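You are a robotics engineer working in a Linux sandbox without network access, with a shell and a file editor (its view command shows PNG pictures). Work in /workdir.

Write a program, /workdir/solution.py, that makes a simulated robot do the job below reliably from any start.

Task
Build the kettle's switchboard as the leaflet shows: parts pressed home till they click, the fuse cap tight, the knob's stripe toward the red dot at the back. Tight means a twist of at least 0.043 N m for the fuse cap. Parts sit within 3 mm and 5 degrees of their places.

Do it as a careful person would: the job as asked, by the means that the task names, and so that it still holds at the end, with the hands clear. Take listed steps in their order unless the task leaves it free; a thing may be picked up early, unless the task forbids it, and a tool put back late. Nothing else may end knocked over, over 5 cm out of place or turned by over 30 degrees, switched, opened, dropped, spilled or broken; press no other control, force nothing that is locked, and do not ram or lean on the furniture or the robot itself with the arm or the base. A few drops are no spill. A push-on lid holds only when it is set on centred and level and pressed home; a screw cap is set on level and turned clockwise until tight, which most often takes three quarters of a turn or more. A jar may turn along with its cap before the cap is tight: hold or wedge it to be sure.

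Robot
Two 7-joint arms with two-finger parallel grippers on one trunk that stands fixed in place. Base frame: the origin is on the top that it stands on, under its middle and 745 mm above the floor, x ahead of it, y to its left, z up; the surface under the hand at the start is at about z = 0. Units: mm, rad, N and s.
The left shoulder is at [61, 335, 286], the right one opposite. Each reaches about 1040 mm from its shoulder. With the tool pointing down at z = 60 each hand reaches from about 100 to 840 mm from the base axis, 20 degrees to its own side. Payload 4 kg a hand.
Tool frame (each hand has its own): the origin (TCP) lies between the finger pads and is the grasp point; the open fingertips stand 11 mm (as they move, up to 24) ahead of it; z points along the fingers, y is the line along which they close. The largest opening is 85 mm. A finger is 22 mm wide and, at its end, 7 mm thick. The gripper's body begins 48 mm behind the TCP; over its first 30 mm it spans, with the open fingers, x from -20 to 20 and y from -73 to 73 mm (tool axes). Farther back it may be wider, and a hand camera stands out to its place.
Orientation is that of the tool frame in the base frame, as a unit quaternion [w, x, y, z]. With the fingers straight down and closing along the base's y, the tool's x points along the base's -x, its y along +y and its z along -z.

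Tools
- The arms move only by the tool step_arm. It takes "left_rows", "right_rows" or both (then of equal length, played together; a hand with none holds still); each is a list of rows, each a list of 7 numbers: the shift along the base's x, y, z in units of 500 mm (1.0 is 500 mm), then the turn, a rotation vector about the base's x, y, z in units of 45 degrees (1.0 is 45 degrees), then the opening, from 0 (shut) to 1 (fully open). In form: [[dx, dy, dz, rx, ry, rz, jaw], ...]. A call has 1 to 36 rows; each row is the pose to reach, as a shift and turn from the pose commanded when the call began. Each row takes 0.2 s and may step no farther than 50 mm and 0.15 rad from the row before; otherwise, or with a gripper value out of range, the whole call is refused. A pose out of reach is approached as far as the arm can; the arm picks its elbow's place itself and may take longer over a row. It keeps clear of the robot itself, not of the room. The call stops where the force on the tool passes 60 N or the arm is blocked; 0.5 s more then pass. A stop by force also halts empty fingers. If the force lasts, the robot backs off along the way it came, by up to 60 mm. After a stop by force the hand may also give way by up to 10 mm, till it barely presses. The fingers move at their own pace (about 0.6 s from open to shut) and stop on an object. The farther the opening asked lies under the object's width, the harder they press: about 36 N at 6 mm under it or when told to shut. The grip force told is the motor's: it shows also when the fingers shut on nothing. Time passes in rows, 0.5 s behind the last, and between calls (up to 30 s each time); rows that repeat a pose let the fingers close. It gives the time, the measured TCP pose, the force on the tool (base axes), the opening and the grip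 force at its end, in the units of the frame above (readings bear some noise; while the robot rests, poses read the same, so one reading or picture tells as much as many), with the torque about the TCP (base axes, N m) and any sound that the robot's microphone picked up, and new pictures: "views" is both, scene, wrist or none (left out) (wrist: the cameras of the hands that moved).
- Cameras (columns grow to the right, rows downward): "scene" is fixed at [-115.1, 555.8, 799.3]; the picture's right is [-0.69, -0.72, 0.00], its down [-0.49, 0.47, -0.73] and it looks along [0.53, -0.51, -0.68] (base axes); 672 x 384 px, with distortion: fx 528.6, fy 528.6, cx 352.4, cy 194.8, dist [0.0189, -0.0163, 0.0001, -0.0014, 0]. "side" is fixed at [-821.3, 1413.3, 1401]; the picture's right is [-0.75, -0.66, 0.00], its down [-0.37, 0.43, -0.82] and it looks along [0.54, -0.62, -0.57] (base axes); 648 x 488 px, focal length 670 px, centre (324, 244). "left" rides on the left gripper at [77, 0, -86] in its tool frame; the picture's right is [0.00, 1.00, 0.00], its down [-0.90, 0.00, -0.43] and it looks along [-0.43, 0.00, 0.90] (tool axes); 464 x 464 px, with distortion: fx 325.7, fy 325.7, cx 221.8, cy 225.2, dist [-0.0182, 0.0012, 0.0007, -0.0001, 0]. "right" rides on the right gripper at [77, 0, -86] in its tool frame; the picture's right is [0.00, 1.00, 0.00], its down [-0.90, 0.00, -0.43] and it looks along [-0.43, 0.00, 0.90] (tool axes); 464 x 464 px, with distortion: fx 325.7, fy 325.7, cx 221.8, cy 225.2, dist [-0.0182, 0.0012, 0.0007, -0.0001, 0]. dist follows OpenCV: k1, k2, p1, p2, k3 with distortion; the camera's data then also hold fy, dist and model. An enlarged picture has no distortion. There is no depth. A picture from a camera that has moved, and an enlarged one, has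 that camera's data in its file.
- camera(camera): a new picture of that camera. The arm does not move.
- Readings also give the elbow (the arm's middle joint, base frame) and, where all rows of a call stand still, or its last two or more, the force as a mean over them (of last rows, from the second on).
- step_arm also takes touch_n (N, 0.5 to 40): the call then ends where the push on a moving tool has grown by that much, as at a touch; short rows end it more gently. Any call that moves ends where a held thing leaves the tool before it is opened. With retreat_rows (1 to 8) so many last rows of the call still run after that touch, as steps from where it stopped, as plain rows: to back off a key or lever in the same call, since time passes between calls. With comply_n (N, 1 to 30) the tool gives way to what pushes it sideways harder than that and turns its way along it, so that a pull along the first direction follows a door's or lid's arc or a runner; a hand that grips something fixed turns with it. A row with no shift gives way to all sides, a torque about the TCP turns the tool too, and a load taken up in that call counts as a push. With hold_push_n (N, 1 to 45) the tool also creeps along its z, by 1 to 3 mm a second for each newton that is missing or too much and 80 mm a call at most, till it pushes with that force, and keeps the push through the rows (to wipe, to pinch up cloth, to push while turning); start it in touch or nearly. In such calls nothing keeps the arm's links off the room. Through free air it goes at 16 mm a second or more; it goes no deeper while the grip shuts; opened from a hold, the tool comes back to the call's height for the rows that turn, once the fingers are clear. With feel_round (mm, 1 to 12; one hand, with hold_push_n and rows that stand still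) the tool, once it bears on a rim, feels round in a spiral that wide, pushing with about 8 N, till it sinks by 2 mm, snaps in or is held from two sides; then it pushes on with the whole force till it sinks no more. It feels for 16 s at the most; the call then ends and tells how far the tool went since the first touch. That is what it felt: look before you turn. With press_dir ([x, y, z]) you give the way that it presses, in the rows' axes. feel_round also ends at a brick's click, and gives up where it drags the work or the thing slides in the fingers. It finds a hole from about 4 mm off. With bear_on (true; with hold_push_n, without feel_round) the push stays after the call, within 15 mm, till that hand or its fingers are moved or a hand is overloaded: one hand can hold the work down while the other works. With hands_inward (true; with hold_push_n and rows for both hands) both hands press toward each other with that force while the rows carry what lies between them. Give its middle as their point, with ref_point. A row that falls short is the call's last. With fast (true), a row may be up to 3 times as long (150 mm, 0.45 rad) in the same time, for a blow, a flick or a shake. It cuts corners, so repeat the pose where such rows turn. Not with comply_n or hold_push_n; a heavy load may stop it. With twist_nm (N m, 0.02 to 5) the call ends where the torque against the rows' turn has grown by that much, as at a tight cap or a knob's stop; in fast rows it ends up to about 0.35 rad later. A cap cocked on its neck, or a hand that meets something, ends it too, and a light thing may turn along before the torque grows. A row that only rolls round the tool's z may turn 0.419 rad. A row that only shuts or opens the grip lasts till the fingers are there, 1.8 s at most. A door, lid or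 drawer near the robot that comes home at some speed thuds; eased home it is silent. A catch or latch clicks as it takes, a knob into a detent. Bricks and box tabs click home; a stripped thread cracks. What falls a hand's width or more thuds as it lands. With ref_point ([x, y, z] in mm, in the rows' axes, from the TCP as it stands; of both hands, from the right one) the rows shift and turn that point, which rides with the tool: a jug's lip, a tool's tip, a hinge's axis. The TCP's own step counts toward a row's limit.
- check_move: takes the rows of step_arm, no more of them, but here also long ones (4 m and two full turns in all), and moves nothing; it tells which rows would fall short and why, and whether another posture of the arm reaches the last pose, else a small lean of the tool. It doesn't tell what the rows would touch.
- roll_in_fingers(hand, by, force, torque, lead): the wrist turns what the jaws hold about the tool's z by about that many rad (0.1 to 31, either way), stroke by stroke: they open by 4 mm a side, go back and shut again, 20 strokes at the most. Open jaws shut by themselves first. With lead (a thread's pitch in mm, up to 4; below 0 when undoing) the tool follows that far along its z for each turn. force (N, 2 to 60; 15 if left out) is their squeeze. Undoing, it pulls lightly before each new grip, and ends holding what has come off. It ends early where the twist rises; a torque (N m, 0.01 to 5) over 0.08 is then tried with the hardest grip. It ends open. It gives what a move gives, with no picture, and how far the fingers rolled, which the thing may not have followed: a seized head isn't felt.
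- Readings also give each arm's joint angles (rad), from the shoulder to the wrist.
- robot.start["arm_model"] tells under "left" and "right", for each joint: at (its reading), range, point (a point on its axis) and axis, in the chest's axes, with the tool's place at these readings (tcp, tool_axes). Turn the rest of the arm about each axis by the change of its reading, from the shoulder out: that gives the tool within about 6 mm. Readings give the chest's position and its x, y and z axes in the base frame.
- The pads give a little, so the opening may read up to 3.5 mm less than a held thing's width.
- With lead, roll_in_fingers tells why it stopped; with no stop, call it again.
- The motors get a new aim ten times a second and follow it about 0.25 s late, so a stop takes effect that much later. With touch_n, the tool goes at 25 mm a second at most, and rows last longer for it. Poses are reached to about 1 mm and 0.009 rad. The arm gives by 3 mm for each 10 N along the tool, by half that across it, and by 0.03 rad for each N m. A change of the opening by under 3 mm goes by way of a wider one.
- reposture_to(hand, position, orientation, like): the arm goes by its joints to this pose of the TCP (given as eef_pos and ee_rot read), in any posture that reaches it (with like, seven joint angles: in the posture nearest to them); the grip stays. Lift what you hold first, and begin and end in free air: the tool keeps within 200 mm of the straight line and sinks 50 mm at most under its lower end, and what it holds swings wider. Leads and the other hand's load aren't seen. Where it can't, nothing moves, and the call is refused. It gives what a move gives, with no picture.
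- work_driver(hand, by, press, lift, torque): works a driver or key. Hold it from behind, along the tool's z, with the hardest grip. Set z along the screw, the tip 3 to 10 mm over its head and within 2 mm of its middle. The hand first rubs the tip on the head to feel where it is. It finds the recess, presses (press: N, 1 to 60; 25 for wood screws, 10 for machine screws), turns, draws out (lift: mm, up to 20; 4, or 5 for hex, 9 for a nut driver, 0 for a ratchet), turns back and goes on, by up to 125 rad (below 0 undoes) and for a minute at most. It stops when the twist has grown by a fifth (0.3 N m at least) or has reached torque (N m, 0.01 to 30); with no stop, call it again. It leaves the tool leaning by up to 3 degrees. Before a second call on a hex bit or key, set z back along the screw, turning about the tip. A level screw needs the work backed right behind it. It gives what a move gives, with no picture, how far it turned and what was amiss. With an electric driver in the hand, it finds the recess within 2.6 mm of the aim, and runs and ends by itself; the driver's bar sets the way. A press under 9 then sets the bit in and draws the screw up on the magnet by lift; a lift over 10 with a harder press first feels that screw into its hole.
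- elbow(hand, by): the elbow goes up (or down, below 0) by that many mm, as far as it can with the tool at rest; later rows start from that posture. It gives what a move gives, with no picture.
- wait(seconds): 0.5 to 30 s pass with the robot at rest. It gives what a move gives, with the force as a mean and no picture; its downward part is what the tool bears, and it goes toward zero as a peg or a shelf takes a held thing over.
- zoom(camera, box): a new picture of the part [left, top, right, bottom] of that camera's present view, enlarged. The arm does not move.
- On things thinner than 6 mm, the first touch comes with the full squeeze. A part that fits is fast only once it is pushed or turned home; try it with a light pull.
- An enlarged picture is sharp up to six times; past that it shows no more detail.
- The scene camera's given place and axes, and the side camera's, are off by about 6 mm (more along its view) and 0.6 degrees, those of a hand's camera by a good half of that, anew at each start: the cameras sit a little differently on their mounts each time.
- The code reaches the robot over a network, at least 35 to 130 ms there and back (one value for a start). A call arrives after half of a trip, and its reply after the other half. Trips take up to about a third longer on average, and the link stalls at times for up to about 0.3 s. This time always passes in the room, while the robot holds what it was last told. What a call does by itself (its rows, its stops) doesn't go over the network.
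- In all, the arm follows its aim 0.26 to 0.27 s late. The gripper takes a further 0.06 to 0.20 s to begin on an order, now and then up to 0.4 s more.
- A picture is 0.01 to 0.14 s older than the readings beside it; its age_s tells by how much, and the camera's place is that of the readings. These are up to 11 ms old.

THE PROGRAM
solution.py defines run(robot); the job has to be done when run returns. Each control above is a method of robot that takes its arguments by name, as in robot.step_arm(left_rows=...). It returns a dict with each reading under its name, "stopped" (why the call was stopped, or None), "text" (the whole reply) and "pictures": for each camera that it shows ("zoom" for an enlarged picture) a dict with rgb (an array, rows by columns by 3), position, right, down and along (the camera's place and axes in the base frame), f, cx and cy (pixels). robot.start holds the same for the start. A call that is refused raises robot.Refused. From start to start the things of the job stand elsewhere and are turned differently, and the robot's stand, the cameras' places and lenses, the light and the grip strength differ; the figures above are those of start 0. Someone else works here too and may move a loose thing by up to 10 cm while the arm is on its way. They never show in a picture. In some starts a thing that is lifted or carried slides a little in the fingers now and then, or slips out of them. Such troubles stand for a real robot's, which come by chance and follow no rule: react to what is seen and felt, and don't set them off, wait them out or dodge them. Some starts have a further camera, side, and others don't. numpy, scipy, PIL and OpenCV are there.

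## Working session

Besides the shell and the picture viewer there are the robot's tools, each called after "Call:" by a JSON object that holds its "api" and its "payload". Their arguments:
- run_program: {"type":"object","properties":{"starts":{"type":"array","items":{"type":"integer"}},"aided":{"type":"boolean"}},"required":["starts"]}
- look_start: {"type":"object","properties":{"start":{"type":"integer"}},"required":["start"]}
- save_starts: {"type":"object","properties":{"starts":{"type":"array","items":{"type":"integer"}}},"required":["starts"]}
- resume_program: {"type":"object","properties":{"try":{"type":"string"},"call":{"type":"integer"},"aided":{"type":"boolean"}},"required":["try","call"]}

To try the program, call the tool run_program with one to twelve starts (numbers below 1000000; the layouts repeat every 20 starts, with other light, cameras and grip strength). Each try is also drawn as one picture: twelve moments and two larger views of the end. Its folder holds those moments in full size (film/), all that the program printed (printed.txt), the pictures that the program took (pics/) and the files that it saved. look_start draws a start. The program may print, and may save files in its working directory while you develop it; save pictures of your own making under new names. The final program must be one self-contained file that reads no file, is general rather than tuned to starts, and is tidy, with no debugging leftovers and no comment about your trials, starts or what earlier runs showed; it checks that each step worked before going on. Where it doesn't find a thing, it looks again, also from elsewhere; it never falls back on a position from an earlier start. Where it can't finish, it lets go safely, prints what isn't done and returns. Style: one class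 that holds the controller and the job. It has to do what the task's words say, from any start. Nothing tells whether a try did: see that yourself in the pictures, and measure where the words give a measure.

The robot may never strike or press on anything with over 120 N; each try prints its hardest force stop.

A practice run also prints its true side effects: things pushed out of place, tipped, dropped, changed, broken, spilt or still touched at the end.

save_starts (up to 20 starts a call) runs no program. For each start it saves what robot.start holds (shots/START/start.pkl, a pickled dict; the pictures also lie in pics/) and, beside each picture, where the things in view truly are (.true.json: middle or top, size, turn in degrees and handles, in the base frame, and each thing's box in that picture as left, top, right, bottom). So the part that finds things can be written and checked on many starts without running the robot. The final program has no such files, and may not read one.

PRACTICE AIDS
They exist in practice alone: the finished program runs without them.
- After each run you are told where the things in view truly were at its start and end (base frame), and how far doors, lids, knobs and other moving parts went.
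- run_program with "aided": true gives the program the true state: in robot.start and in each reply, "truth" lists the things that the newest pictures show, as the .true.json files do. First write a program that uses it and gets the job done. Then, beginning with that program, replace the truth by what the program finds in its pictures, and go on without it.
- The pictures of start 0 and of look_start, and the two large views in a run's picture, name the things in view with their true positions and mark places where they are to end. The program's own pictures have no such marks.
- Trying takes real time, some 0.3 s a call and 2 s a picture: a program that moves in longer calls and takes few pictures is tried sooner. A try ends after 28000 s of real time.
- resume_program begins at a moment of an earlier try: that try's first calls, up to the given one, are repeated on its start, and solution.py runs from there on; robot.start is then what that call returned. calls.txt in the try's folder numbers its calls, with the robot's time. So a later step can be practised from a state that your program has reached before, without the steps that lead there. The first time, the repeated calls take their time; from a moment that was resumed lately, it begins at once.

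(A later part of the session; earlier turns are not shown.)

```bash
cd /workdir && cat src/y3_plan.py src/e_grasps.py src/b_things.py
```

```text
    # ------------------------------------------------------------ choosing a hand and a grip

    def free_spots(self, part, near):
        """A few flat places with room around them, within easy reach and not far from a point."""
        heights = height_map(self.things(but=[part.name]))
        spots = np.array([(x, y, 0.0) for x in range(200, 500, 12) for y in range(-400, 360, 12)])
        levels = height_under(heights, spots[:, None] + ring(66, 0, sides=12))
        spots[:, 2] = levels[:, 0]
        tall = [(planes, corners) for planes, corners in self.obstacles(but=[part.name]) if corners[:, 2].max() > BOARD_TOP + 1]
        room = clearance(np.c_[spots + 10 * EZ, np.full(len(spots), 35)][:, None], tall)
        merit = room - 0.03 * np.linalg.norm(spots - near, axis=1) - 0.3 * np.maximum(0, spots[:, 0] - self.leaflet[0, 3] + 130)
        chosen = []
        for i in np.argsort(-merit):
            if len(chosen) < 3 and room[i] > 3 and np.ptp(levels[i]) < 1 and all(np.linalg.norm(spots[i] - spot) > 90 for spot in chosen):
                chosen.append(spots[i])
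        return chosen

    def destinations(self, part, T, solids):
        """Where a part that lies at T may be taken: its seat, or a place for a new grip."""
        for seat in seats(part):
            yield SimpleNamespace(T=shift(z=part.release) @ self.case @ seat, seat=seat, cost=0, weight=2.5,
                                  steepest=20 if part.stand is None else 50)
        room_to_right, rests = {}, [(self.board @ FRAME_REST @ seat, 3) for seat in seats(FRAME)]
        for place, cost in rests if part is FRAME else resting_places(part, T, self.free_spots(part, T[:3, 3])):
            tools = righting_tools(part, place)
            key = (*np.round(tools[0, :2, 3] / 30), *np.round(place[:3, 2], 1))
            if key not in room_to_right:
                room_to_right[key] = tilt(place) < 45 or clearance(carried(tools, PALM), solids, self.trunk_spheres()).max() > 22
            if room_to_right[key]:
                yield SimpleNamespace(T=shift(z=0.6) @ place, seat=None, cost=cost, weight=0.6, steepest=STEEPEST)

    def reach(self, hand, tool, solids):
        """For either bend of the wrist the easiest posture in which an arm backs off from work at a tool pose, and its cost."""
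        arm, bystander, found = self.arms[hand], self.parked_spheres[other_hand(hand)], {}
        if clearance(carried([tool, tool @ shift(z=-BACK_OFF), shift(z=120) @ tool], PALM), (), bystander).min() > 30:
            for posture, cost in best_postures(arm, tool)[:5]:
                Q = None if bend(posture) in found else track(arm, [shift(z=20) @ tool, tool @ shift(z=-BACK_OFF)], posture)
                if Q is not None and self.room_for_links(hand, np.vstack([posture, Q]), solids, bystander).min() > 12:
                    found[bend(posture)] = Q[-1], cost
        return found

    def plan(self, part, to_seat=True):
        """The hand, the grip and the destination that bring a loose part on at the least cost; None if there are none."""
        T, solids, trunk = self.loose[part.name], self.obstacles(but=[part.name]), self.trunk_spheres() + (0, 0, 0, BODY_MARGIN)
        destinations, options, postures = list(self.destinations(part, T, solids)), [], {}
        for hold in holds_for(part, T):
            hold.spheres = working_spheres(hold.width)
            hold.costs += cramp(T @ hold.tools, hold.spheres, solids, trunk) + 0.6 * (slant(T @ hold.tools[0]) / 45) ** 2
            for goal in destinations if np.isfinite(hold.costs).any() else ():
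                lean = slant(goal.T @ hold.tools[0])
                if lean < goal.steepest and (goal.seat is None or to_seat and not hold.is_makeshift):
                    options.append((hold.costs.min() + goal.cost + goal.weight * (lean / 45) ** 2, hold, goal))

        def postures_for(hand, tool):
            key = (hand, *np.round(tool[:3, :3] * 20).flat, *np.round(tool[:3, 3] / 12))
            if key not in postures:
                postures[key] = self.reach(hand, tool, solids)
            return postures[key]

        best = SimpleNamespace(cost=np.inf)
        for least, hold, goal in sorted(options, key=lambda option: option[0]):
            if least > best.cost - 0.3:
                break
            costs = least - hold.costs.min() + hold.costs + cramp(goal.T @ hold.tools, hold.spheres, solids, trunk)
            grasp = hold.tools[costs.argmin()]
            for hand in HANDS:
                cost = costs.min() + 0.1 * self.is_parked(hand) + 1.5 * sum(
                    failed == hand and np.less(gap(tool, T @ grasp), (40, 25)).all() for failed, tool in self.failures)
                for side, (first, strain) in postures_for(hand, T @ grasp).items() if cost < best.cost else ():
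                    if cost + strain < best.cost and side in postures_for(hand, goal.T @ grasp):
                        second, further = postures_for(hand, goal.T @ grasp)[side]
                        total = cost + strain + further + 0.04 * np.abs(first - second).sum()
                        if total < best.cost:
                            best = SimpleNamespace(cost=total, part=part, hand=hand, grasp=grasp, width=hold.width, goal=goal,
                                                   first_posture=first, second_posture=second)
        if np.isinf(best.cost):
            return None
        best.spare = next((spare for spare in (18, 14, 10) if cramp((T @ best.grasp)[None], working_spheres(best.width, spare + 4),
                                                                   solids, trunk)[0] < np.inf), SPARE)
        return best

    def plan_room(self, part):
        """A plan that takes a neighbour away from a part that no hand gets at."""
        points = apply(self.loose[part.name], part.shape.points)
        gaps = {name: np.linalg.norm(points - apply(T, PARTS[name].shape.middle), axis=1).min()
                for name, T in self.loose.items() if name not in (part.name, FRAME.name, FUSE.name)}
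        for name in sorted(gaps, key=gaps.get):
            plan = gaps[name] < 65 and self.plan(PARTS[name], to_seat=False)
            if plan:
                return plan
        self.refuted[part.name].append(self.loose[part.name])
        self.forget(part.name)
        raise RuntimeError("no hand can get at it")
# ---------------------------------------------------------------- ways to hold a part

BACK_OFF, LEAST_ROOM, BODY_MARGIN, STEEPEST, SPARE = 45.0, 1.2, 13.0, 70.0, 7.0


def slant(tool):
    """How far a tool leans from straight down, in degrees."""
    return 180 - tilt(tool)


def gripping_faces(part, T):
    """Where the fingers can close on a part at T: the pose between two faces, their distance and sides, and if it is a makeshift."""
    (low, high), size, corners = part.band, part.shape.size, part.shape.corners
    lying = part.is_round and 30 < tilt(T) < 150
    for azimuth in np.arange(0, 360, 30 if part.is_round else 90) + lying * np.degrees(np.arctan2(T[2, 1], T[2, 0])):
        width, breadth = size[:2] if azimuth % 180 else size[1::-1]
        yield turn(EZ, azimuth) @ shift(z=(low + high) / 2), width, (6 if part.is_round else breadth, high - low), False
    for side in (-1, 1):
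        if part is FRAME:
            for azimuth in (0, 180):
                yield turn(EZ, azimuth) @ shift(0, side * 25.3, high / 2), 9.4, (size[0], high), True
        else:
            top = np.ptp(corners[corners[:, 2] > size[2] - 3.5, :2], axis=0)
            yield shift(z=size[2] / 2) @ turn(EX, side * 90), size[2], top, True


def holds_for(part, T):
    """For each direction from which the fingers can take a part at T: tool poses in the part's axes and their costs."""
    slides, depths = np.array([*itertools.product((40,) if part is FRAME else (0, -7, 7), np.arange(4, 20, 1.5))]).T
    for between, width, (breadth, height), is_makeshift in gripping_faces(part, T):
        face = np.array([(x, 0, z) for x in np.arange(0.5, breadth) - breadth / 2 for z in np.arange(0.5, height) - height / 2])
        for lean in (0,) if part is FRAME else range(-180, 180, 15):
            direction = turn(EY, lean) @ DOWN
            if width > 70 or slant(T @ between @ direction) > STEEPEST:
                continue
            x, _, z = (face @ direction[:3, :3]).T
            tips = z.min() - 0.5 + depths
            covered = ((np.abs(x - slides[:, None]) <= 11) & (z < tips[:, None] - 1)).sum(1)
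            costs = np.where(covered > 12, -0.5 * np.log(covered / 200 + 1e-6), np.inf) + 0.015 * np.abs(slides - slides[0])
            tools = [between @ direction @ shift(slide, 0, tip - tip_depth(width)) for slide, tip in zip(slides, tips)]
            yield SimpleNamespace(width=width, costs=costs + 3 * is_makeshift, tools=np.array(tools), is_makeshift=is_makeshift)


def working_spheres(width, spare=SPARE):
    """The hand, both shut on a thing and opened a little, with more of a margin around its body."""
    spheres = np.vstack([hand_spheres(width), hand_spheres(width + spare)[:-len(PALM)]])
    spheres[:, 3] += np.clip(-spheres[:, 2] / 14, 0, 7)
    return spheres


def cramp(tools, spheres, solids, others):
    """A cost for each tool pose by how little room the hand has there and on its way out."""
    room = clearance(carried(tools, spheres), solids, others)
    fine = room > LEAST_ROOM
    if fine.any():
        way_out = tools[fine, None] @ np.array([shift(z=-BACK_OFF * share) for share in (0.3, 0.6, 1)])
        room[fine] = np.minimum(room[fine], clearance(carried(way_out, spheres), solids, others).min(1))
    return np.where(room > LEAST_ROOM, 1 / (np.abs(room) + 1), np.inf)


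def steps_to_upright(T):
    return int(tilt(T) > 45) + int(tilt(T) > 112)


def set_on(part, spot, turned):
    """The pose of a part that rests, turned so, on a spot."""
    corners = part.shape.corners @ turned[:3, :3].T
    return pose(turned[:3, :3], spot - [*(turned[:2, :3] @ part.shape.middle), corners[:, 2].min()])


def righting_tools(part, T):
    """The two poses, half way between level and upright, in which a hand would take a lying part to stand it up."""
    middle, yaw = apply(T, part.shape.middle), np.degrees(np.arctan2(T[1, 2], T[0, 2]))
    return np.array([upright_tool(*middle + 22 * unit(T[:3, 2] + EZ), yaw, 45) @ turn(EZ, roll) for roll in (0, 180)])


def resting_places(part, T, spots):
    """Poses in which a part that lies at T can be set down for a new grip, with what the detour costs."""
    ups = [EX, -EX, -EZ] + [EY, -EY] * (not part.is_round) + [EZ] * (part.stand is None)
    if part.is_round:
        ups[:2] = unit(ring(2, 0, sides=12) @ turn(EZ, -np.degrees(np.arctan2(T[2, 1], T[2, 0])))[:3, :3])
    for (rank, spot), up, yaw in itertools.product(enumerate(spots), ups, range(0, 360, 45)):
        place = set_on(part, spot, turn(EZ, yaw) @ leaning(up, EZ))
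        steps = steps_to_upright(place)
        if up @ T[2, :3] > -0.3 or steps == 0:
            awkward = steps * 0.5 * abs(place[0, 2]) + 0.3 * abs(up[1]) * (part.stand is None and not part.is_round)
            yield place, 1.5 * (1 + steps) + 4 * (steps >= steps_to_upright(T)) + 0.15 * rank + awkward
# ---------------------------------------------------------------- the things of the job
# Each thing's own axes: x along the switchboard, y toward its back, z up.

BOARD_TOP, CASE_TOP = 9.0, 59.0
SLOTS = ((-100.8, 22), (-78.2, 22), (-55.6, 22), (-22.0, 44), (11.6, 22), (45.2, 44), (89.8, 44))
CASE = make_shape([(block(280, 104, -50, -40), "brown"), (block(248, 66, -40, 0), "white")],
                  [(outline(width - 3.4, 34.6, 0, x), EZ, "any") for x, width in SLOTS], spacing=3)
FUSE_STAND, LIGHT_STAND, FRAME_REST = shift(-310, 95), shift(320, 92), shift(0, -85, 10)
BOARD = make_shape([(block(735.6, 295.6, -1, 0), "mat"), (block(28, 28, 0, 12, *FUSE_STAND[:2, 3]), "wood"),
                    (block(48, 40, 0, 18, *LIGHT_STAND[:2, 3]), "any"),
                    *[(block(12, 70, 0, 10, x, FRAME_REST[1, 3]), "wood") for x in (-80, 80)]], spacing=6)
LEAFLET = make_shape([(np.array([(x, y, z) for x in (-210, 210) for y, z in ((0, 0), (124, 265), (128, 263), (6, 0))]),
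                       "print"), (block(420, 189, 0, 1, y=100.5), "print")], spacing=8)
LEAFLET_ROOM = np.array([(x, y, z) for x in (-210, 210) for y, z in ((0, 0), (124, 265), (130, 265), (195, 0))])

ROOM = [block(4000, 4000, -200, -BOARD_TOP), block(740, 300, -BOARD_TOP, 0), block(4000, 200, -BOARD_TOP, 2000, y=545),
        block(200, 4000, -BOARD_TOP, 2000, x=815)]
TABLE_TOP = np.array([(-615, -380), (615, 355)])
UNSEEN_ROOM = [block(4000, 4000, -200, 110), block(600, 4000, 0, 275, x=750), block(200, 4000, 0, 2000, x=835),
               block(4000, 200, 0, 2000, y=-775)]


def module(width, colour, solids=(), marks=()):
    """A flange on a black body with a brass clip at either end."""
    body = np.vstack([block(width - 6.4, 31.6, 0, 0), block(width - 4, 34, 1.2, 20.15)])
    clips = [(np.array([(x, side * 17.0, z) for x, z in ((-3.1, 3), (3.1, 3), (3.1, 12), (-3.1, 12))]), side * EY, "any")
             for side in (-1, 1)]
    return make_shape([(body, "black"), (block(width - 0.3, 39.7, 20.15, 30.85), colour), *solids], [*clips, *marks])


def rocker(colour):
    return [(np.vstack([block(17, 0, 31, 32.4), block(17, 0, 31, 34, y=y)]), colour) for y in (-16, 16)]


def holes(*places):
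    return [(ring(diameter, 31, x, y, 16), EZ, "any") for diameter, x, y in places]


def dial():
    ticks = [(apply(turn(EZ, angle), outline(0.6, 3.1, 31, 0, 16)), EZ, None) for angle in range(30, 360, 30)]
    return [(ring(5, 31, 0, 16.6, 12), EZ, "red"), *ticks]


def rounded_box(width, depth, low, high, radius):
    inset = [(0, 1, 1), (1, 0, 1), (1, 1, 0), (0.3, 0.3, 1), (0.3, 1, 0.3), (1, 0.3, 0.3)]
    return np.vstack([block(width - 2 * radius * i, depth - 2 * radius * k, low + radius * n, high - radius * n)
                      for i, k, n in inset])


def make_part(name, shape, seat, band, entry, release, press, folds=2, is_round=False, stand=None):
    """
    seat: its place in the case's axes; band: the heights between which it is gripped;
    entry, release: how far over its seat it meets its guide, and where it is let go;
    press: the opening and height of the fingertips that press it home, and their force;
    folds: how many turns of it fit (0: any); stand: its holder in the board's axes, if it cannot stand alone.
    """
    return SimpleNamespace(name=name, shape=shape, seat=seat, band=band, entry=entry, release=release, press=press,
                           folds=folds, is_round=is_round, stand=stand, clicks=press[2] > 10)


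def slot_part(name, slot, shape, top=31.0, folds=2):
    return make_part(name, shape, shift(SLOTS[slot][0], 0, -20), (20, 31), 20, 10, (22, top, 25), folds)


PARTS = {part.name: part for part in (
    slot_part("fuse holder", 0, module(22, "black", [(lathe((11.4, 31), (11.4, 37), (10.6, 38)), "black")],
                                       [(ring(8, 38, sides=16), EZ, None)])),
    slot_part("pilot lamp", 1, module(22, "orange", [(block(16, 30, 31, 33), "orange")]), 33),
    slot_part("red switch", 2, module(22, "red", rocker("red")), 33.7),
    slot_part("three-pin socket", 3, module(44, "white", marks=holes((7.4, 0, 11), (5.5, -9.5, -8), (5.5, 9.5, -8))), folds=1),
    slot_part("white switch", 4, module(22, "white", rocker("white")), 33.7),
    slot_part("two-pin socket", 5, module(44, "grey", marks=holes((5.9, -9.5, 0), (5.9, 9.5, 0)))),
    slot_part("timer unit", 6, module(44, "white", [(lathe((6, 31), (6, 40.5), (4, 42), sides=12), "steel")], dial()), folds=1),
    make_part("cover frame", make_shape([*[(block(246, 9.4, 0, 9, y=y), "gold") for y in (-25.3, 25.3)],
                                         *[(block(10.4, 41.2, 0, 9, x=x), "gold") for x in (-117.8, 117.8)]], spacing=3),
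              shift(), (0, 9), 11, 3, (45, 9, 30)),
    make_part("fuse", make_shape([(lathe((6, low), (6, high), sides=16), colour)
                                  for low, high, colour in ((6, 29, "any"), (0, 6, "steel"), (29, 35, "steel"))], spacing=1),
              shift(SLOTS[0][0], 0, -6.7), (0, 35), 24.7, 6, (0, 35, 4), 0, True, FUSE_STAND),
    make_part("fuse cap", make_shape([(lathe((19.6, 0), (19.3, 21)), "black")], [(ring(12.6, 0), -EZ, None)]),
              shift(SLOTS[0][0], 0, 11), (0, 21), 7.5, 2.5, (0, 21, 4), 0, True),
    make_part("timer knob", make_shape([(lathe((25.3, 0), (23.5, 17)), "black")],
                                       [(outline(2.6, 11, 17.8, 0, 5.6), EZ, "white"), (ring(6.4, 0, sides=12), -EZ, None)]),
              shift(SLOTS[6][0], 0, 11.3), (0, 17), 10.7, 3, (0, 17, 13), 1, True),
    make_part("night light", make_shape([(rounded_box(38, 34, 16, 38, 3), "green"),
                                         (lathe((27, 38), (26, 42), (21.5, 46), (12, 49), (3, 50)), "white"),
                                         *[(lathe((2.4, 0), (4.2, 2), (4.2, 16), x=x, sides=8), "any") for x in (-9.5, 9.5)]]),
              shift(SLOTS[5][0], 0, -5), (18, 36), 16, 7, (0, 50, 40), stand=LIGHT_STAND @ shift(z=1)))}
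FRAME, FUSE, CAP, KNOB = map(PARTS.get, ("cover frame", "fuse", "fuse cap", "timer knob"))
CAP_PITCH, CAP_TORQUE = 1.5, 0.12
STRIPE = make_shape([(block(2.6, 11, 17.7, 17.8, y=5.6), "white")], spacing=0.7)


def seats(part):
    """All the turns of a part's seat that are as good as one another."""
    return [part.seat @ turn(EZ, angle) for angle in range(0, 360, 360 // (part.folds or 12))]


def misturn(part, T):
    """By how many degrees a part at T, in the case's axes, is turned from the nearest way that it should sit."""
    return part.folds and (heading(T) + 180 / part.folds) % (360 / part.folds) - 180 / part.folds


@functools.cache
def assembly(*names):
    """The case with these parts in their places, as one shape."""
    solids, marks = list(CASE.solids), list(CASE.marks)
    for part in map(PARTS.get, names):
        solids += [(apply(part.seat, points), colour) for points, colour in part.shape.solids
                   if apply(part.seat, points)[:, 2].max() > 0.5]
        marks += [(apply(part.seat, points), normal, colour) for points, normal, colour in part.shape.marks
                  if normal[2] > 0.5]
    return make_shape(solids, marks, spacing=3)
```

```bash
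cd /workdir && cat src/y4_job.py
```

```text
    # ------------------------------------------------------------ picking and placing

    def feel_way(self, hand, goal, force=6, slow=12.0):
        """Move straight to a goal, slowly over the last stretch; False where something is touched before."""
        path = glide(self.aim[hand], goal, stride=1.5)
        fast = max(0, len(path) - int(slow / 1.5))
        return self.follow(hand, path[:fast][::-3][::-1] + path[fast:], touch_n=force)

    def check_hold(self):
        held, width = self.held, self.width(self.held.hand)
        if width < 1.5:
            self.last_seen[held.part.name], self.held = self.measured(held.hand) @ held.T, None
            raise RuntimeError("it has left the fingers")
        if abs(width - held.width) > 4.5:
            held.width = width
            raise RuntimeError("it has turned in the fingers")

    def pick(self, plan):
        """Take a part up as planned; False if it turns out to lie differently."""
        part, hand = plan.part, plan.hand
        self.failures.append((hand, self.loose[part.name] @ plan.grasp))
        self.opening[hand] = min(85.0, plan.width + plan.spare)
        if not self.go(hand, self.loose[part.name] @ plan.grasp @ shift(z=-BACK_OFF), plan.first_posture):
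            raise RuntimeError("the way to it is barred")
        found = self.look_at_part(hand, part, self.loose[part.name])
        if not found.plausible or found.part is not part:
            self.failures.pop()
            self.refuted[part.name].append(self.loose[part.name])
            self.forget(part.name)
            if found.plausible:
                self.loose[found.part.name] = found.T
            raise RuntimeError("it is not where it was seen")
        if part.is_round and (plan.goal.seat is None or not part.folds):
            found.T = spun_like(found.T, self.loose[part.name])
        away, turned = gap(found.T @ plan.grasp, self.loose[part.name] @ plan.grasp)
        self.loose[part.name], tool = found.T, found.T @ plan.grasp
        room = clearance(carried(tool, working_spheres(plan.width)), self.obstacles(but=[part.name]))
        if away > 8 or turned > 12 or room < 0.5:
            self.failures.pop()
            return False
        self.move(hand, tool @ shift(z=-0.6 * BACK_OFF), stride=12)
        if not self.feel_way(hand, tool):
            self.forget(part.name)
            raise RuntimeError("the fingers met something")
        self.grip(hand, 0)
        self.forget(part.name)
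        if abs(self.width(hand) - plan.width) > min(4.5, 0.75 * plan.width):
            self.grip(hand, plan.width + plan.spare)
            raise RuntimeError("the fingers did not close on it as they should")
        miss = inverse(self.measured(hand)) @ tool
        in_hand = twist([0, rotvec(miss)[1], 0, miss[0, 3], 0, miss[2, 3]]) @ inverse(plan.grasp)
        self.held = SimpleNamespace(hand=hand, part=part, T=in_hand, width=plan.width, sure=tilt(found.T) < 0.5)
        self.move(hand, shift(z=30) @ self.aim[hand], stride=8)
        self.check_hold()
        return True

    def carry(self, goal, posture=None):
        """Bring the held part to a pose."""
        held = self.held
        for _ in range(2):
            arrived = self.travel(held.hand, goal @ inverse(held.T), posture)
            self.check_hold()
            if arrived:
                return
        raise RuntimeError("the way with it is barred")

    def sight_held(self, views):
        """Measure how the part lies in the fingers."""
        held, screens = self.held, surroundings(self.things()).screens
        tool = self.measured(held.hand)
        T, has_slipped = fit_in_hand(held, tool, views, screens)
        if edge_support(held.part.shape, T, views, 0.4, screens)[0] < 0.25:
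            raise RuntimeError("it cannot be made out in the fingers")
        held.T, held.sure = inverse(tool) @ T, held.sure and not has_slipped

    def sight_case(self, views):
        """Measure where the case is, past whatever the hand holds."""
        shape, held = assembly(*self.built), self.held
        screens = moved_planes(self.measured(held.hand) @ held.T, held.part.shape.planes) if held else ()
        case, support = best_fit(shape, [self.case], views, (2.5, 1.5, 1, 0.7, 0.5), LEVEL, screens)
        if support < 0.4:
            case, support = best_fit(shape, [case, *around(self.case, 4)], views, (6, 4, 2.5, 1.5, 1, 0.5), LEVEL, screens)
        if support > 0.25:
            self.case = case
        return support > 0.25

    def let_go(self):
        """Open the fingers a little and note where the part was left."""
        held, self.held = self.held, None
        self.loose[held.part.name] = self.measured(held.hand) @ held.T
        self.grip(held.hand, held.width + SPARE)

    def back_off(self, hand):
        self.move(hand, self.aim[hand] @ shift(z=-BACK_OFF), stride=12)

    def put_down(self, place, posture=None):
        """Set the held part down in a pose."""
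        held = self.held
        self.carry(shift(z=35) @ place, posture)
        self.sight_held([self.look(held.hand, apply(shift(z=35) @ place, held.part.shape.middle), 1.6 * held.part.shape.size.max())])
        self.move(held.hand, shift(z=20) @ place @ inverse(held.T), stride=10)
        self.feel_way(held.hand, shift(z=-1.5) @ place @ inverse(held.T), force=4)
        self.check_hold()
        self.let_go()
        self.back_off(held.hand)

    def lay_aside(self):
        """Set the held part down on a free spot, turned as it is; failing that, lower it as far as there is room."""
        held, hand, part = self.held, self.held.hand, self.held.part
        T = self.measured(hand) @ held.T
        self.move(hand, shift(z=float(np.clip(CASE_TOP + 45 - T[2, 3], 0, 60))) @ self.aim[hand], stride=8)
        turned = T if tilt(T) > 25 else leaning(T[:3, 2], EZ) @ T
        if part is FRAME:
            places = sorted((self.board @ FRAME_REST @ seat for seat in seats(FRAME)), key=lambda place: gap(place, T)[1])
        else:
            spots, solids = self.free_spots(part, T[:3, 3]), self.obstacles()
            places = [set_on(part, spot, turn(EZ, yaw) @ turned) for yaw in (0, 45, -45, 90, -90) for spot in spots]
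            places.sort(key=lambda place: clearance(carried(place @ inverse(held.T), PALM), solids, self.trunk_spheres()) < 15)
        for place in places[:8]:
            if self.travel(hand, shift(z=30) @ place @ inverse(held.T)):
                self.feel_way(hand, shift(z=-6) @ place @ inverse(held.T), force=4, slow=24)
                break
        else:
            path = glide(self.aim[hand], shift(z=-self.aim[hand][2, 3]) @ self.aim[hand], stride=4)
            room = clearance(carried(path, PALM), self.obstacles(), self.trunk_spheres())
            self.follow(hand, path[:np.argmax(np.r_[room, 0] < 10)], touch_n=4)
        self.let_go()
        self.forget(part.name)

    def recover(self):
        """After a mishap: set down what is held and lift the hands clear."""
        if self.held:
            self.lay_aside()
        for hand in HANDS:
            if self.aim[hand][2, 3] < 125:
                self.back_off(hand)

    # ------------------------------------------------------------ fitting

    def insert(self, plan):
        """Bring the held part into its guide and leave it there."""
        held, part, hand = self.held, plan.part, plan.hand

        def over(height):
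            return shift(z=height) @ self.case @ plan.goal.seat @ inverse(held.T)

        def height():
            return (self.measured(hand) @ held.T - self.case @ part.seat)[2, 3]

        def sight(close):
            self.check_hold()
            views = [self.look(hand)]
            if close:
                for end in (-95, 0, 95) if part is FRAME else (0,):
                    point = apply(self.measured(hand) @ held.T, part.shape.middle + end * EX)
                    if in_picture(views[0], project(views[0], point)[0], -40):
                        views.append(self.look(hand, point, 80))
            self.sight_held(views[-1:] if part is not FRAME else views)
            if not self.sight_case(views):
                self.recover()
                self.find_case()
                raise RuntimeError("the case was not where it had been")

        hover = 42 - part.seat[2, 3]
        self.carry(shift(z=hover) @ self.case @ plan.goal.seat, plan.second_posture)
        sight(False)
        self.move(hand, over(hover - 3), stride=10)
        self.feel_way(hand, over(part.entry + 4), slow=0)
        nudges = [(0, 0), (0, 0), (1, 0), (-1, 0), (0, 1), (0, -1), *((step, 0) for step in (2, -2, 3, -3) if part is FUSE)]
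        for along, across in np.array(nudges) * (0.6 if part is FRAME else 1.2):
            sight(True)
            closing = self.aim[hand][:3, 1]
            aside = shift(*along * np.cross(closing, EZ) + across * closing)
            self.move(hand, aside @ over(part.entry + 2.5), stride=3)
            self.feel_way(hand, aside @ over(part.release), force=5, slow=30)
            self.check_hold()
            if height() < part.entry - 2.5:
                if height() > part.release + 1.5:
                    self.move(hand, shift(z=part.release - height()) @ self.aim[hand], stride=1.5)
                self.let_go()
                return
            if abs(height() - part.entry) < 2.5:
                held.T = inverse(self.measured(hand)) @ shift(z=part.entry - height()) @ self.measured(hand) @ held.T
                held.sure = True
            self.move(hand, shift(z=part.entry + 4 - height()) @ self.aim[hand], stride=3)
        raise RuntimeError("it does not enter its place")

    def stand_over(self, part, height, opening):
        """Bring a hand upright over a part's seat, its fingertips at this height of the part; gives the hand and its pose."""
        tools = [self.case @ part.seat @ turn(EZ, angle) @ shift(z=height + tip_depth(opening)) @ DOWN
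                 for angle in range(0, 360, 30 if part.is_round else 180)]
        hand, tool = min(itertools.product(HANDS, tools), key=lambda way: sum(gap(self.aim[way[0]], way[1])))
        away, turned = gap(self.aim[hand], tool)
        if away < 60 and turned < 30:
            self.move(hand, raised(self.aim[hand], tool[2, 3]), stride=8)
            self.opening[hand] = opening
            self.move(hand, tool, stride=15, rest=1)
            return hand, tool
        for hand in HANDS:
            if self.aim[hand][2, 3] < 160:
                self.back_off(hand)
        solids = self.obstacles()
        ways = [(cost + 0.3 * self.is_parked(hand), hand, tool, posture) for hand in HANDS for tool in tools[::1 + 2 * part.is_round]
                for posture, cost in self.reach(hand, shift(z=10) @ tool, solids).values()]
        for _, hand, tool, posture in sorted(ways, key=lambda way: way[0]):
            self.opening[hand] = opening
            if self.go(hand, shift(z=25) @ tool, posture) and self.move(hand, tool, stride=12):
                return hand, tool
        raise RuntimeError("no hand gets over its place")

    def press(self, part, heard):
        """Press a part that sits in its guide home with the fingertips, which also feel its height; gives the hand."""
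        opening, top, force = part.press
        lead, is_down = min(part.entry, part.release + 6) + 3, False
        for push in np.minimum(force * np.array([1, 1.25, 1.5]), 40).tolist():
            if is_down:
                self.reseat(part, self.case @ part.seat)
            hand, tool = self.stand_over(part, top + lead, opening)
            overrun = max(4, push / 3.3)
            self.feel_way(hand, shift(z=-lead - overrun) @ tool, force=push, slow=lead / 2 + overrun)
            is_down = abs(self.measured(hand)[2, 3] - tool[2, 3] + lead) < 1.6
            self.move(hand, tool, stride=8)
            if is_down and (not part.clicks or self.sounds[heard:] and self.sounds[-1] != "pop"):
                return hand
        if is_down:
            print(f"The {part.name} sits at its depth, but its catch was not heard to take.")
            return hand
        self.forget(part.name)
        raise RuntimeError("it does not go home")

    def roll(self, hand, by):
        """Turn the cap in the fingers along its thread: by how much they rolled, and whether its twist stopped them."""
        self.order("roll_in_fingers", hand=hand, by=by, force=15, torque=CAP_TORQUE, lead=float(np.copysign(CAP_PITCH, by)))
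        self.aim[hand], self.opening[hand] = self.measured(hand), self.width(hand)
        rolled = re.search(r"fingers rolled: -?([\d.]+)", self.reply["text"])
        return float(rolled[1]) if rolled else 0.0, "twist" in (self.reply["stopped"] or "")

    def screw(self, part):
        """Turn the cap that sits on its neck till it is tight; one that jams early is undone and started again."""
        thread = (self.loose[part.name] - self.case @ part.seat)[2, 3] / CAP_PITCH * 2 * np.pi
        lead, opening, turned = part.band[1] + part.entry - 8, part.shape.size[0] + 12, 0.0
        hand, tool = self.stand_over(part, 11 + lead, opening)
        if not self.feel_way(hand, shift(z=-lead) @ tool):
            self.forget(part.name)
            raise RuntimeError("the fingers met something")
        for _ in range(4):
            rolled, stiff = self.roll(hand, 16)
            turned += rolled
            if stiff and (turned > 5 or thread < 7):
                return
            if stiff:
                self.roll(hand, -turned - 3)
                self.grip(hand, opening)
                turned = 0.0
        self.forget(part.name)
        raise RuntimeError("it does not get tight")

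    def reseat(self, part, T):
        """Turn a part that sits at T straight, and lift it a little so that its catch can take anew."""
        (low, high), width, in_case = part.band, part.shape.size[1], inverse(self.case) @ T
        lead = part.shape.size[2] - 0.55 * low - 0.45 * high + 4
        hand, tool = self.stand_over(part, (in_case - part.seat)[2, 3] + part.shape.size[2] + 4, width + 10)
        tool = shift(z=-lead) @ tool
        if self.feel_way(hand, tool):
            self.grip(hand, width - 4)
            self.move(hand, tool @ turn(EZ, misturn(part, in_case)), twist_nm=0.15)
            self.move(hand, shift(z=4) @ self.aim[hand], stride=2)
            self.grip(hand, width + 10)

    def in_guide(self, part):
        T = inverse(self.case) @ self.loose[part.name]
        offset = (T - part.seat)[:3, 3]
        return (np.linalg.norm(offset[:2]) < 3.5 and offset[2] < part.entry - 1 and tilt(T) < 10
                and (part.is_round or abs(misturn(part, T)) < 30))

    def advance(self, part, heard):
        """Take the next step with a part; True once it is in its place."""
        if part.name not in self.loose:
            self.search(part)
        if not self.in_guide(part):
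            plan = self.plan(part) or self.plan_room(part)
            if not self.pick(plan):
                return False
            if plan.goal.seat is None:
                self.put_down(plan.goal.T, plan.second_posture)
                return False
            self.insert(plan)
        if part is CAP:
            self.screw(part)
        elif part is KNOB and abs(misturn(part, inverse(self.case) @ self.loose[part.name])) > 3:
            self.reseat(part, self.loose[part.name])
        return self.confirm(self.press(part, heard), part)

    def confirm(self, hand, part):
        """See whether a part sits in its place, the right way round."""
        self.forget(part.name)
        self.move(hand, shift(z=15) @ self.aim[hand], stride=15)
        self.sight_case([self.look(hand)])
        seat = self.case @ part.seat
        views = [self.look(hand, apply(seat, part.shape.middle), 1.3 * part.shape.size.max() + 30)]
        guesses = [T for T in lookalikes(part, seat) if tilt(T) < 1][:None if part.folds == 1 else 1]
        found = self.fit_in_place(part, guesses, views)
        if not found.plausible or gap(found.T, seat)[0] > 2.5:
            raise RuntimeError("it is not seen in its place")
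        if abs(misturn(part, inverse(self.case) @ found.T)) > 3.5:
            self.loose[part.name] = found.T
            return False
        self.built.append(part.name)
        return True

    def fit(self, part):
        heard, self.failures = len(self.sounds), []
        for _ in range(20):
            try:
                if self.advance(part, heard):
                    return
            except self.troubles as trouble:
                print(f"Trouble with the {part.name}: {trouble}.")
                self.recover()
        raise RuntimeError(f"the {part.name} could not be fitted")

    def build(self):
        try:
            self.survey()
            for part in PARTS.values():
                self.fit(part)
            print("The switchboard is built.")
        except self.troubles as trouble:
            print(f"Stopped: {trouble}. Not done: {', '.join(name for name in PARTS if name not in self.built)}.")
        with contextlib.suppress(*self.troubles):
            self.recover()
        for hand in HANDS * 2:
            self.park(hand)


def run(robot):
    Builder(robot).build()
```

```bash
cd /workdir && cat src/y2_search.py src/y1_control.py
```

```text
    # ------------------------------------------------------------ finding the workplace and the parts

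    def survey(self):
        for hand in HANDS:
            self.move(hand, raised(self.aim[hand], 330))
        for hand in HANDS * 2:
            self.park(hand)
        views = self.find_workplace()
        self.calibrate_cameras()
        for view in views:
            view.T = view.tool @ self.mount[view.hand]
        self.board = best_fit(BOARD, around(self.board, 4), views, (8, 5, 3, 2, 1.5), LEVEL)[0]
        self.leaflet = best_fit(LEAFLET, around(self.leaflet, 4), views, (8, 5, 3, 2, 1.5), LEVEL)[0]
        self.last_seen[FRAME.name] = self.board @ FRAME_REST
        self.locate_frame(views)

    def find_workplace(self):
        """Find the board, the case and the leaflet; gives the views that show them."""
        views = []
        for pair in ((1, 5), (2, 6), (0, 4), (3, 7)):
            views += [self.look(hand) for hand, station in (STATIONS[i] for i in pair) if self.go(hand, station)]
            for view in views:
                if self.mat.get(view.hand) is None:
                    self.mat[view.hand] = mat_colour(view)
            if any(self.mat.get(hand) is None for hand in HANDS):
                continue
            for view in views:
                read_shades(view, self.mat[view.hand])
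            mat = np.vstack([on_level(view, np.argwhere(FITS[COLOURS.index("mat")][view.shade] > 0.7)[::20, ::-1], BOARD_TOP)
                             for view in views])
            x, y, _ = np.percentile(mat, (2, 98), 0).mean(0)
            board, board_support = find_level(BOARD, shift(x, y, BOARD_TOP) @ turn(EZ, -90), (50, 90, 15), views)
            case, case_support = find_level(CASE, board @ shift(0, 40, CASE_TOP - BOARD_TOP), (110, 110, 20), views)
            if min(board_support, case_support) > 0.25:
                self.leaflet = find_level(LEAFLET, board @ shift(90, 175, -BOARD_TOP), (70, 200, 10), views)[0]
                self.board, self.case = board, case
                return views
        raise RuntimeError("the case on its board is not to be seen")

    def look_at_case(self, hand):
        """Two pictures of the case from near by."""
        (x, y, _), side = self.case[:3, 3], 1 if hand == "left" else -1
        return [self.look(hand) for station in (camera_over(x + 60, y, 290), camera_over(x, y - side * 80, 270, 90 * side))
                if any(self.go(hand, shift(-back) @ station) for back in (0, 40, 80))]

    def calibrate_cameras(self):
        """Learn how the cameras sit on the hands by looking at the case from far and near."""
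        for _ in range(3):
            views = []
            for hand, station in (STATIONS[5], STATIONS[1]):
                if self.go(hand, station):
                    views.append(self.look(hand, self.case[:3, 3], 340))
                views += self.look_at_case(hand)
            mounts, case, hands = calibrate(views, self.mount, self.case)
            for view in views:
                view.T = view.tool @ mounts[view.hand]
            agreeing = [view.hand for view in views if edge_support(CASE, case, [view], 1.0)[0] > 0.4]
            if all(min(hands.count(hand), agreeing.count(hand)) >= 2 for hand in HANDS) and len(agreeing) >= len(hands):
                self.mount, self.case = mounts, case
                return
            self.find_case()
        raise RuntimeError("the cameras do not agree on where the case is")

    def find_case(self):
        """Look for the case afresh, from high up."""
        shape, views = assembly(*self.built), []
        for hand, station in (STATIONS[i] for i in (1, 5, 6, 2)):
            if self.go(hand, station):
                views.append(self.look(hand))
                case, support = find_level(shape, self.case, (110, 110, 30), views)
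                if support > 0.45:
                    self.case = case
                    return
        raise RuntimeError("the case is not to be seen")

    def missing(self):
        return [name for name in PARTS if name not in self.loose and name not in self.built]

    def forget(self, name):
        if name in self.loose:
            self.last_seen[name] = self.loose.pop(name)

    def search(self, part):
        """Look for a part, first where it last was and then all over the table; other parts are noted on the way."""
        rounds = [STATIONS, FURTHER_STATIONS]
        if part.name in self.last_seen:
            place = self.last_seen[part.name][:2, 3]
            rounds.insert(0, sorted(STATIONS, key=lambda station: np.linalg.norm(station[1][:2, 3] - (40, 0) - place))[:2])
        close_views = []
        for stations in rounds:
            wide_views = [self.scan(hand, part, close_views) for hand, station in stations if self.go(hand, station)]
            if FRAME.name in self.missing():
                self.locate_frame(wide_views)
            self.name_spots(close_views)
            if stations is rounds[0] and part.name in self.last_seen.keys() - self.loose:
                self.search_case(part)
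            if part.name in self.loose:
                return
        self.refuted[part.name].clear()
        raise RuntimeError("it is not to be seen")

    def search_case(self, part):
        """Look whether a part that was last near the case has come to lie on it, where its colours do not give it away."""
        if part is not FRAME and beside(self.last_seen[part.name], self.case) < 200:
            views = self.look_at_case(min(HANDS, key=self.is_parked))
            self.sight_case(views)
            found = find_on_case(part, self.case, views, surroundings(self.things()))
            if found.support > 0.5 and self.is_credible(found):
                self.loose[part.name] = found.T

    def scan(self, hand, wanted, close_views):
        """Look around from here, and closely at whatever is not accounted for; gives the wide view."""
        if self.opening[hand] < 85:
            self.grip(hand, 85)
        wide = self.look(hand)
        explain(wide, self.things(but=self.loose), 4)
        for name, T in list(self.loose.items()):
            colour, area = colour_scores(PARTS[name].shape, T[None], [wide], 300)
            if area[0] > 250 and colour[0] < -0.3 * area[0]:
                self.forget(name)
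        for part in map(PARTS.get, self.missing()):
            if part.stand is not None:
                self.check_places(hand, wide, part, [self.board @ part.stand])
        seat = self.case @ wanted.seat
        if wanted.name in self.last_seen.keys() - self.loose and beside(self.last_seen[wanted.name], seat) < 40:
            self.check_places(hand, wide, wanted, [shift(z=height) @ seat for height in np.arange(0, wanted.entry - 2, 4)])
        explain(wide, self.things(), 4)
        for spot in find_spots(wide, self.board):
            earlier = [view for view in close_views if view.clear and np.linalg.norm(view.aim - spot.point) < 20]
            if len(earlier) < (3 if spot.whole else 1):
                size = max(90, spot.size + 30)
                view = self.look(hand, spot.point, size, round(3.3 * size))
                view.aim, view.clear = spot.point, spot.whole
                close_views.append(view)
        return wide

    def check_places(self, hand, wide, part, places):
        """Note a part if it stands in one of these poses, which lie close together."""
        corners = apply(places[0], part.shape.corners)
        if in_sight(wide, corners[corners[:, 2] > corners[:, 2].max() - 12], surroundings(self.things()).screens).all():
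            views = [self.look(hand, apply(places[0], part.shape.middle), max(90, 1.3 * part.shape.size.max()))]
            found = self.fit_in_place(part, places, views)
            if found.plausible and beside(found.T, places[0]) < 5:
                self.loose[part.name] = found.T

    def fit_in_place(self, part, places, views):
        """The best fit of a part that stands upright in one of these poses, measured from its stand or from the case."""
        on_case = beside(places[0], self.case @ part.seat) < 10
        shape, base = (assembly(*self.built), self.case) if on_case else (BOARD, self.board)
        error = fit_pose(shape, base, views, (4, 2.5, 1.5, 1), SLIDING) @ inverse(base)
        scene = surroundings(self.things(but=[part.name]))
        scene.screens = moved_planes(error, scene.screens)
        reaches = (0.7, 0.6) if part is FUSE else (2, 1.5, 1, 0.7)
        fits = [fit_pose(part.shape, error @ T, views, reaches, LEVEL, scene.screens) for T in places]
        return best_of(judge(part, follow_stripe(part, T, views, scene.screens), views, scene) for T in fits)

    def locate_frame(self, views):
        things = self.things()
        for view in views:
            explain(view, things, 0)
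        place = self.last_seen[FRAME.name]
        found = find_frame(shift(*place[:3, 3]) @ turn(EZ, heading(place)), views, surroundings(things))
        if found.support > 0.4:
            self.loose[FRAME.name] = found.T

    def is_credible(self, fit):
        """Whether a fit is plausible, clear of the robot's trunk, and not where that part has twice been sought in vain."""
        corners = apply(fit.T, fit.part.shape.corners)
        return (fit.plausible and clearance(np.c_[corners, np.zeros(len(corners))], (), self.trunk_spheres()) > -8
                and sum(beside(fit.T, T) < 25 for T in self.refuted[fit.part.name]) < 2)

    def name_spots(self, views):
        """Recognise missing parts in close views; each one found makes its neighbours easier to make out."""
        found = True
        while found and set(self.missing()) - {FRAME.name}:
            things = self.things()
            spots = []
            for view in views:
                explain(view, things)
                spots += [spot for spot in find_spots(view, self.board) if spot.whole or np.linalg.norm(spot.point - view.aim) < 35]
            names = [name for name in self.missing() if name != FRAME.name]
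            found = identify(names, spots, surroundings(things), self.is_credible)
            self.loose.update({name: fit.T for name, fit in found.items()})

    def look_at_part(self, hand, part, T):
        """Fit a part close up near the pose where it should be; or another part, if that fits clearly better."""
        scene = surroundings(self.things(but=[part.name]))
        views = [self.look(hand, apply(T, part.shape.middle), 1.3 * part.shape.size.max() + 40)]
        if part.stand is not None and gap(T, self.board @ part.stand)[0] < 6 and tilt(T) < 5:
            found = self.fit_in_place(part, [self.board @ part.stand], views)
            if found.plausible and found.support > 0.55:
                return found
        found = refine(part, T, views, scene)
        if found.support < 0.55:
            steps = [(keep, 30, (size, size, size), (size, size, size / 3)) for keep, size in ((1, 5), (8, 4), (6, 2), (3, 1))]
            guesses = climb(part.shape, T[None], views, steps, lambda poses: poses, 200)
            found = best_of([found, *(refine(part, guess, views, scene) for guess in guesses)])
        other = found if part is FRAME else best_lookalike(found, views, scene)
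        found = other if other.score > 1.03 * found.score else found
        found.T = follow_stripe(part, found.T, views, scene.screens)
        rivals = [best_lookalike(refine(other, found.T, views, scene), views, scene)
                  for other in PARTS.values() if other.name not in self.built and same_footprint(other, part)]
        return best_of([found, *(rival for rival in rivals if rival.plausible and rival.score > 1.15 * found.score)])
# ---------------------------------------------------------------- the controller and the job

class Builder:
    """Drives the two arms and builds the switchboard."""

    def __init__(self, robot):
        self.robot, self.reply = robot, robot.start
        chest = pose(np.array(robot.start["chest axes"]).T, robot.start["chest position"])
        self.arms = {hand: make_arm(robot.start["arm_model"][hand], chest) for hand in HANDS}
        self.lenses = {hand: robot.start["pictures"][hand] for hand in HANDS}
        self.aim = {hand: self.measured(hand) for hand in HANDS}
        self.opening = dict.fromkeys(HANDS, 85.0)
        self.mount = dict.fromkeys(HANDS, CAMERA_IN_TOOL)
        self.troubles = (RuntimeError, ValueError, cv2.error, robot.Refused)
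        self.random = np.random.default_rng(0)
        self.held = None
        self.board = self.case = self.leaflet = None
        self.mat, self.loose, self.last_seen = {}, {}, {}
        self.refuted = {name: [] for name in PARTS}
        self.built, self.sounds, self.failures = [], [], []
        self.parked_spheres = {hand: arm_spheres(arm, best_postures(arm, PARKED[hand])[0][0], PARKED[hand])
                               for hand, arm in self.arms.items()}

    # ------------------------------------------------------------ readings and plain moves

    def order(self, control, **arguments):
        """Call one of the robot's controls; True when it ran to its end."""
        self.reply = self.listen(getattr(self.robot, control)(**arguments))
        return not self.reply["stopped"] and "out of reach" not in self.reply["text"]

    def listen(self, reply):
        """Note the sounds of catches that take or let go."""
        for line in re.findall(r"heard: (.*)", reply["text"]):
            self.sounds += re.findall(r"snap|click|pop", line)
        return reply

    def measured(self, hand):
        w, x, y, z = self.reply[hand + "_ee_rot"]
        return pose(Rotation.from_quat([x, y, z, w]).as_matrix(), self.reply[hand + "_eef_pos"])

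    def joints(self, hand):
        return np.array(self.reply[hand + "_joint angles"], float)

    def width(self, hand):
        return float(self.reply[hand + "_width"])

    def follow(self, hand, path, **options):
        """Play the tool poses as rows; True when they ran to their end."""
        for first in range(0, len(path), 20):
            start, leg = self.aim[hand], path[first:first + 20]
            rows = [[*(T[:3, 3] - start[:3, 3]) / 500, *rotvec(T @ inverse(start)) / (np.pi / 4), self.opening[hand] / 85]
                    for T in leg]
            arrived = self.order("step_arm", **{hand + "_rows": np.array(rows).tolist()}, **options)
            self.aim[hand] = self.reckon(hand, [start, *leg], arrived)
            if not arrived:
                return False
        return True

    def reckon(self, hand, path, arrived):
        """The pose that the arm now tends to: the rows' end, mended a little by the reading, which scatters around it."""
        now = self.measured(hand)
        if not arrived:
            on_line = "row's line" in self.reply["text"]
            return min(through(path, stride=0.25), key=lambda T: sum(gap(T, now))) if on_line else now
        if np.linalg.norm(self.reply[hand + "_force"]) > 2.5:
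            return path[-1]
        trust = 0.25 if 0.1 < gap(path[-2], path[-1])[0] < 16 else 0.0
        return pose(now[:3, :3], path[-1][:3, 3] + trust * (now - path[-1])[:3, 3])

    def move(self, hand, goal, stride=45.0, rest=0, **options):
        return self.follow(hand, glide(self.aim[hand], goal, stride=stride) + [goal] * rest, **options)

    def grip(self, hand, opening):
        self.opening[hand] = float(np.clip(opening, 0, 85))
        return self.follow(hand, [self.aim[hand]])

    def swing(self, hand, goal, posture):
        x, y, z, w = Rotation.from_matrix(goal[:3, :3]).as_quat().tolist()
        arrived = self.order("reposture_to", hand=hand, position=goal[:3, 3].tolist(), orientation=[w, x, y, z],
                             like=posture.tolist())
        self.aim[hand] = goal if arrived else self.measured(hand)
        return arrived

    # ------------------------------------------------------------ getting about

    def things(self, but=()):
        """Everything that stands on the table, by name: its shape and pose."""
        things = {name: (PARTS[name].shape, T) for name, T in self.loose.items() if name not in but}
        things.update({name: (PARTS[name].shape, self.case @ PARTS[name].seat) for name in self.built})
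        return {**things, "board": (BOARD, self.board), "case": (CASE, self.case), "leaflet": (LEAFLET, self.leaflet)}

    def obstacles(self, but=()):
        if self.board is None:
            return [solid(points) for points in UNSEEN_ROOM]
        return [solid(LEAFLET_ROOM, self.leaflet), *[solid(points, self.board) for points in ROOM],
                *[solid(points, T) for shape, T in self.things(but).values() for points, _ in shape.solids]]

    def bystander(self, hand):
        """The other arm, as it stands."""
        other = other_hand(hand)
        return arm_spheres(self.arms[other], self.joints(other), self.measured(other))

    def trunk_spheres(self):
        return np.vstack([MAST, *map(column_spheres, self.arms.values())])

    def tool_spheres(self, hand):
        """The hand with what it holds, in the tool's axes."""
        spheres = hand_spheres(max(self.opening[hand], min(self.width(hand), 85)))
        if self.held and self.held.hand == hand:
            points = apply(self.held.T, self.held.part.shape.points[::5])
            spheres = np.vstack([spheres, np.c_[points, np.zeros(len(points))]])
        return spheres

    def room_for_links(self, hand, Q, solids, bystander):
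        links = link_spheres(self.arms[hand], Q)
        others = np.vstack([MAST, column_spheres(self.arms[other_hand(hand)]), bystander])
        return np.minimum(clearance(links[:, 2:], solids, others),
                          clearance(links[:, -3:], (), column_spheres(self.arms[hand])))

    def find_way(self, hand, goal, posture, roundabout=False):
        """A clear way to a pose: rows, then swings of the joints where rows would strain the arm, then rows again."""
        start, now, arm = self.aim[hand], self.joints(hand), self.arms[hand]
        solids, bystander = self.obstacles(), self.bystander(hand)
        spheres, others = self.tool_spheres(hand), np.vstack([self.trunk_spheres(), bystander])
        strain, laden = discomfort(arm, np.array([now, posture]))[0].max(), self.held and self.held.hand == hand

        def room(tools, Q):
            if Q is None:
                return clearance(carried(tools, spheres), solids, others)
            return self.room_for_links(hand, Q, solids, bystander)

        def is_clear(tools, margin, Q=None):
            ends = room([start, goal], None if Q is None else np.array([now, posture]))
            away = np.linalg.norm(np.array(tools)[:, None, :3, 3] - [start[:3, 3], goal[:3, 3]], axis=2)
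            return (room(tools, Q) > np.minimum(margin, (ends + 0.15 * np.maximum(0, away - 30)).min(1)) - 1).all()

        def by_rows(A, B, margin):
            routes = [([start, A, B, goal], turns) for turns in ((0, -1, 1) if gap(start, goal)[1] > 70 else (0,))]
            for corners, turns in [*routes, ([start, A, detour(A, B), B, goal], 0)]:
                path = through(corners, turns)
                Q = track(arm, path, now) if is_clear(through(corners, turns, 15), margin) else None
                if (Q is not None and alike(arm, Q[-1], posture) and is_clear(path, margin, Q)
                        and discomfort(arm, Q)[0].max() < strain + 0.4):
                    return path, [], []

        def by_swings(A, B, margin, detours):
            up, down = through([start, A]), through([B, goal])
            if min(A[2, 3], B[2, 3]) < 125 or not is_clear(up + down, margin):
                return None
            rising, sinking = track(arm, up, now, easing=0), track(arm, through([goal, B]), posture)
            if rising is None or sinking is None or not is_clear([A, B], margin + 6, np.array([rising[-1], sinking[-1]])):
                return None
            first, last = rising[-1], sinking[-1]
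            aside = self.random.normal(size=(detours, 7)) * np.linspace(0.2, 0.9, detours)[:, None]
            middles = np.clip((first + last) / 2 + aside, arm.limits[0] + 0.15, arm.limits[1] - 0.15)
            for corners in [(first, middle, last) for middle in middles] or [(first, last)]:
                legs = list(zip(corners, corners[1:]))
                Q = np.vstack([np.linspace(*leg, 30) for leg in legs])
                if laden and (bend(Q) != bend(first)).any():
                    continue
                tools = forward(arm, Q)[2]
                if is_clear(tools, margin + 11) and is_clear(tools, margin + 6, Q):
                    stops = np.array([stop for leg in legs for stop in short_swings(arm, *leg)])
                    swings = list(zip([*forward(arm, stops)[2][:-1], B], stops))
                    return up if A[2, 3] > start[2, 3] else [], swings, down if B[2, 3] > goal[2, 3] else []

        def ways(margin):
            levels = [0, *(z for z in (130, 170, 230, 300, 380, 440) if z > min(start[2, 3], goal[2, 3]))]
            ends = [(raised(start @ shift(z=-back), level), raised(goal @ shift(z=-back), level))
                    for back in (0, 70) for level in levels]
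            for A, B in ends:
                yield by_rows(A, B, margin)
                if not roundabout:
                    yield by_swings(A, B, margin, 0)
            for A, B in ends:
                yield by_swings(A, B, margin, 20)

        if room([goal], posture[None])[0] < 6:
            return None
        return next(filter(None, itertools.chain(ways(14), ways(6))), None)

    def come_forward(self, hand):
        """Lift the hand and draw it toward the open space before the trunk, as far as its way is clear."""
        start = self.aim[hand]
        ready = pose(start[:3, :3], (340, 170 if hand == "left" else -170, 260))
        path = [start, *through([start, raised(start, 200), ready], stride=25)]
        room = clearance(carried(path, self.tool_spheres(hand)), self.obstacles(),
                         np.vstack([self.trunk_spheres(), self.bystander(hand)]))
        self.follow(hand, path[1:np.argmax(np.r_[room, -np.inf] < min(room[0], 10) - 1)])

    def travel(self, hand, goal, posture=None):
        """Bring the hand to a pose, in the given posture or else in another; True when it got there."""
        postures = [q for q, _ in best_postures(self.arms[hand], goal)]
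        if self.held and self.held.hand == hand:
            postures.sort(key=lambda q: bend(q) != bend(self.joints(hand)))
        postures = ([] if posture is None else [posture]) + postures[:3]
        for attempt, posture in enumerate(postures[:2] + postures):
            if attempt == len(postures[:2]):
                self.come_forward(hand)
            for roundabout in (False, True):
                way = self.find_way(hand, goal, posture, roundabout)
                if way is None:
                    break
                before, swings, after = way
                with contextlib.suppress(self.robot.Refused):
                    return self.follow(hand, before) and all(self.swing(hand, *to) for to in swings) and self.follow(hand, after)
        return False

    def is_parked(self, hand):
        return gap(self.aim[hand], PARKED[hand])[0] < 10

    def park(self, hand):
        return self.is_parked(hand) or self.travel(hand, PARKED[hand])

    def go(self, hand, goal, posture=None):
        """Travel once the other arm is out of the way."""
        self.park(other_hand(hand))
        return self.travel(hand, goal, posture)

    # ------------------------------------------------------------ looking

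    def look(self, hand, point=None, size=None, pixels=None):
        """A picture by the hand's camera: all that it sees, or so many mm around a point."""
        lens = self.lenses[hand]
        full = np.array(lens["rgb"].shape[1::-1])
        box = [0, 0, *full]
        if point is not None:
            local = apply(inverse(self.measured(hand) @ self.mount[hand]), point)
            depth = max(local[2], 30)
            half = np.clip(size / 2 * lens["f"] / depth, full.min() / 12 + 1, full.min() / 2)
            middle = np.clip((lens["cx"], lens["cy"]) + lens["f"] * local[:2] / depth, half, full - half)
            box = [*np.round(middle - half), *np.minimum(np.round(middle - half) + round(2 * half), full)]
        picture = self.listen(self.robot.zoom(camera=hand, box=[int(side) for side in box]))["pictures"]["zoom"]
        view = make_view(picture, hand, self.measured(hand)[:3, 3], self.mount[hand], pixels)
        fingers = hand_spheres(min(self.width(hand), 85))
        mask_robot(view, np.vstack([carried(view.tool, fingers[fingers[:, 2] > -95]), self.trunk_spheres(),
                                    self.bystander(hand)]), -0.6 if self.held else 2.5)
        if self.mat.get(hand) is not None:
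            read_shades(view, self.mat[hand])
        return view
```

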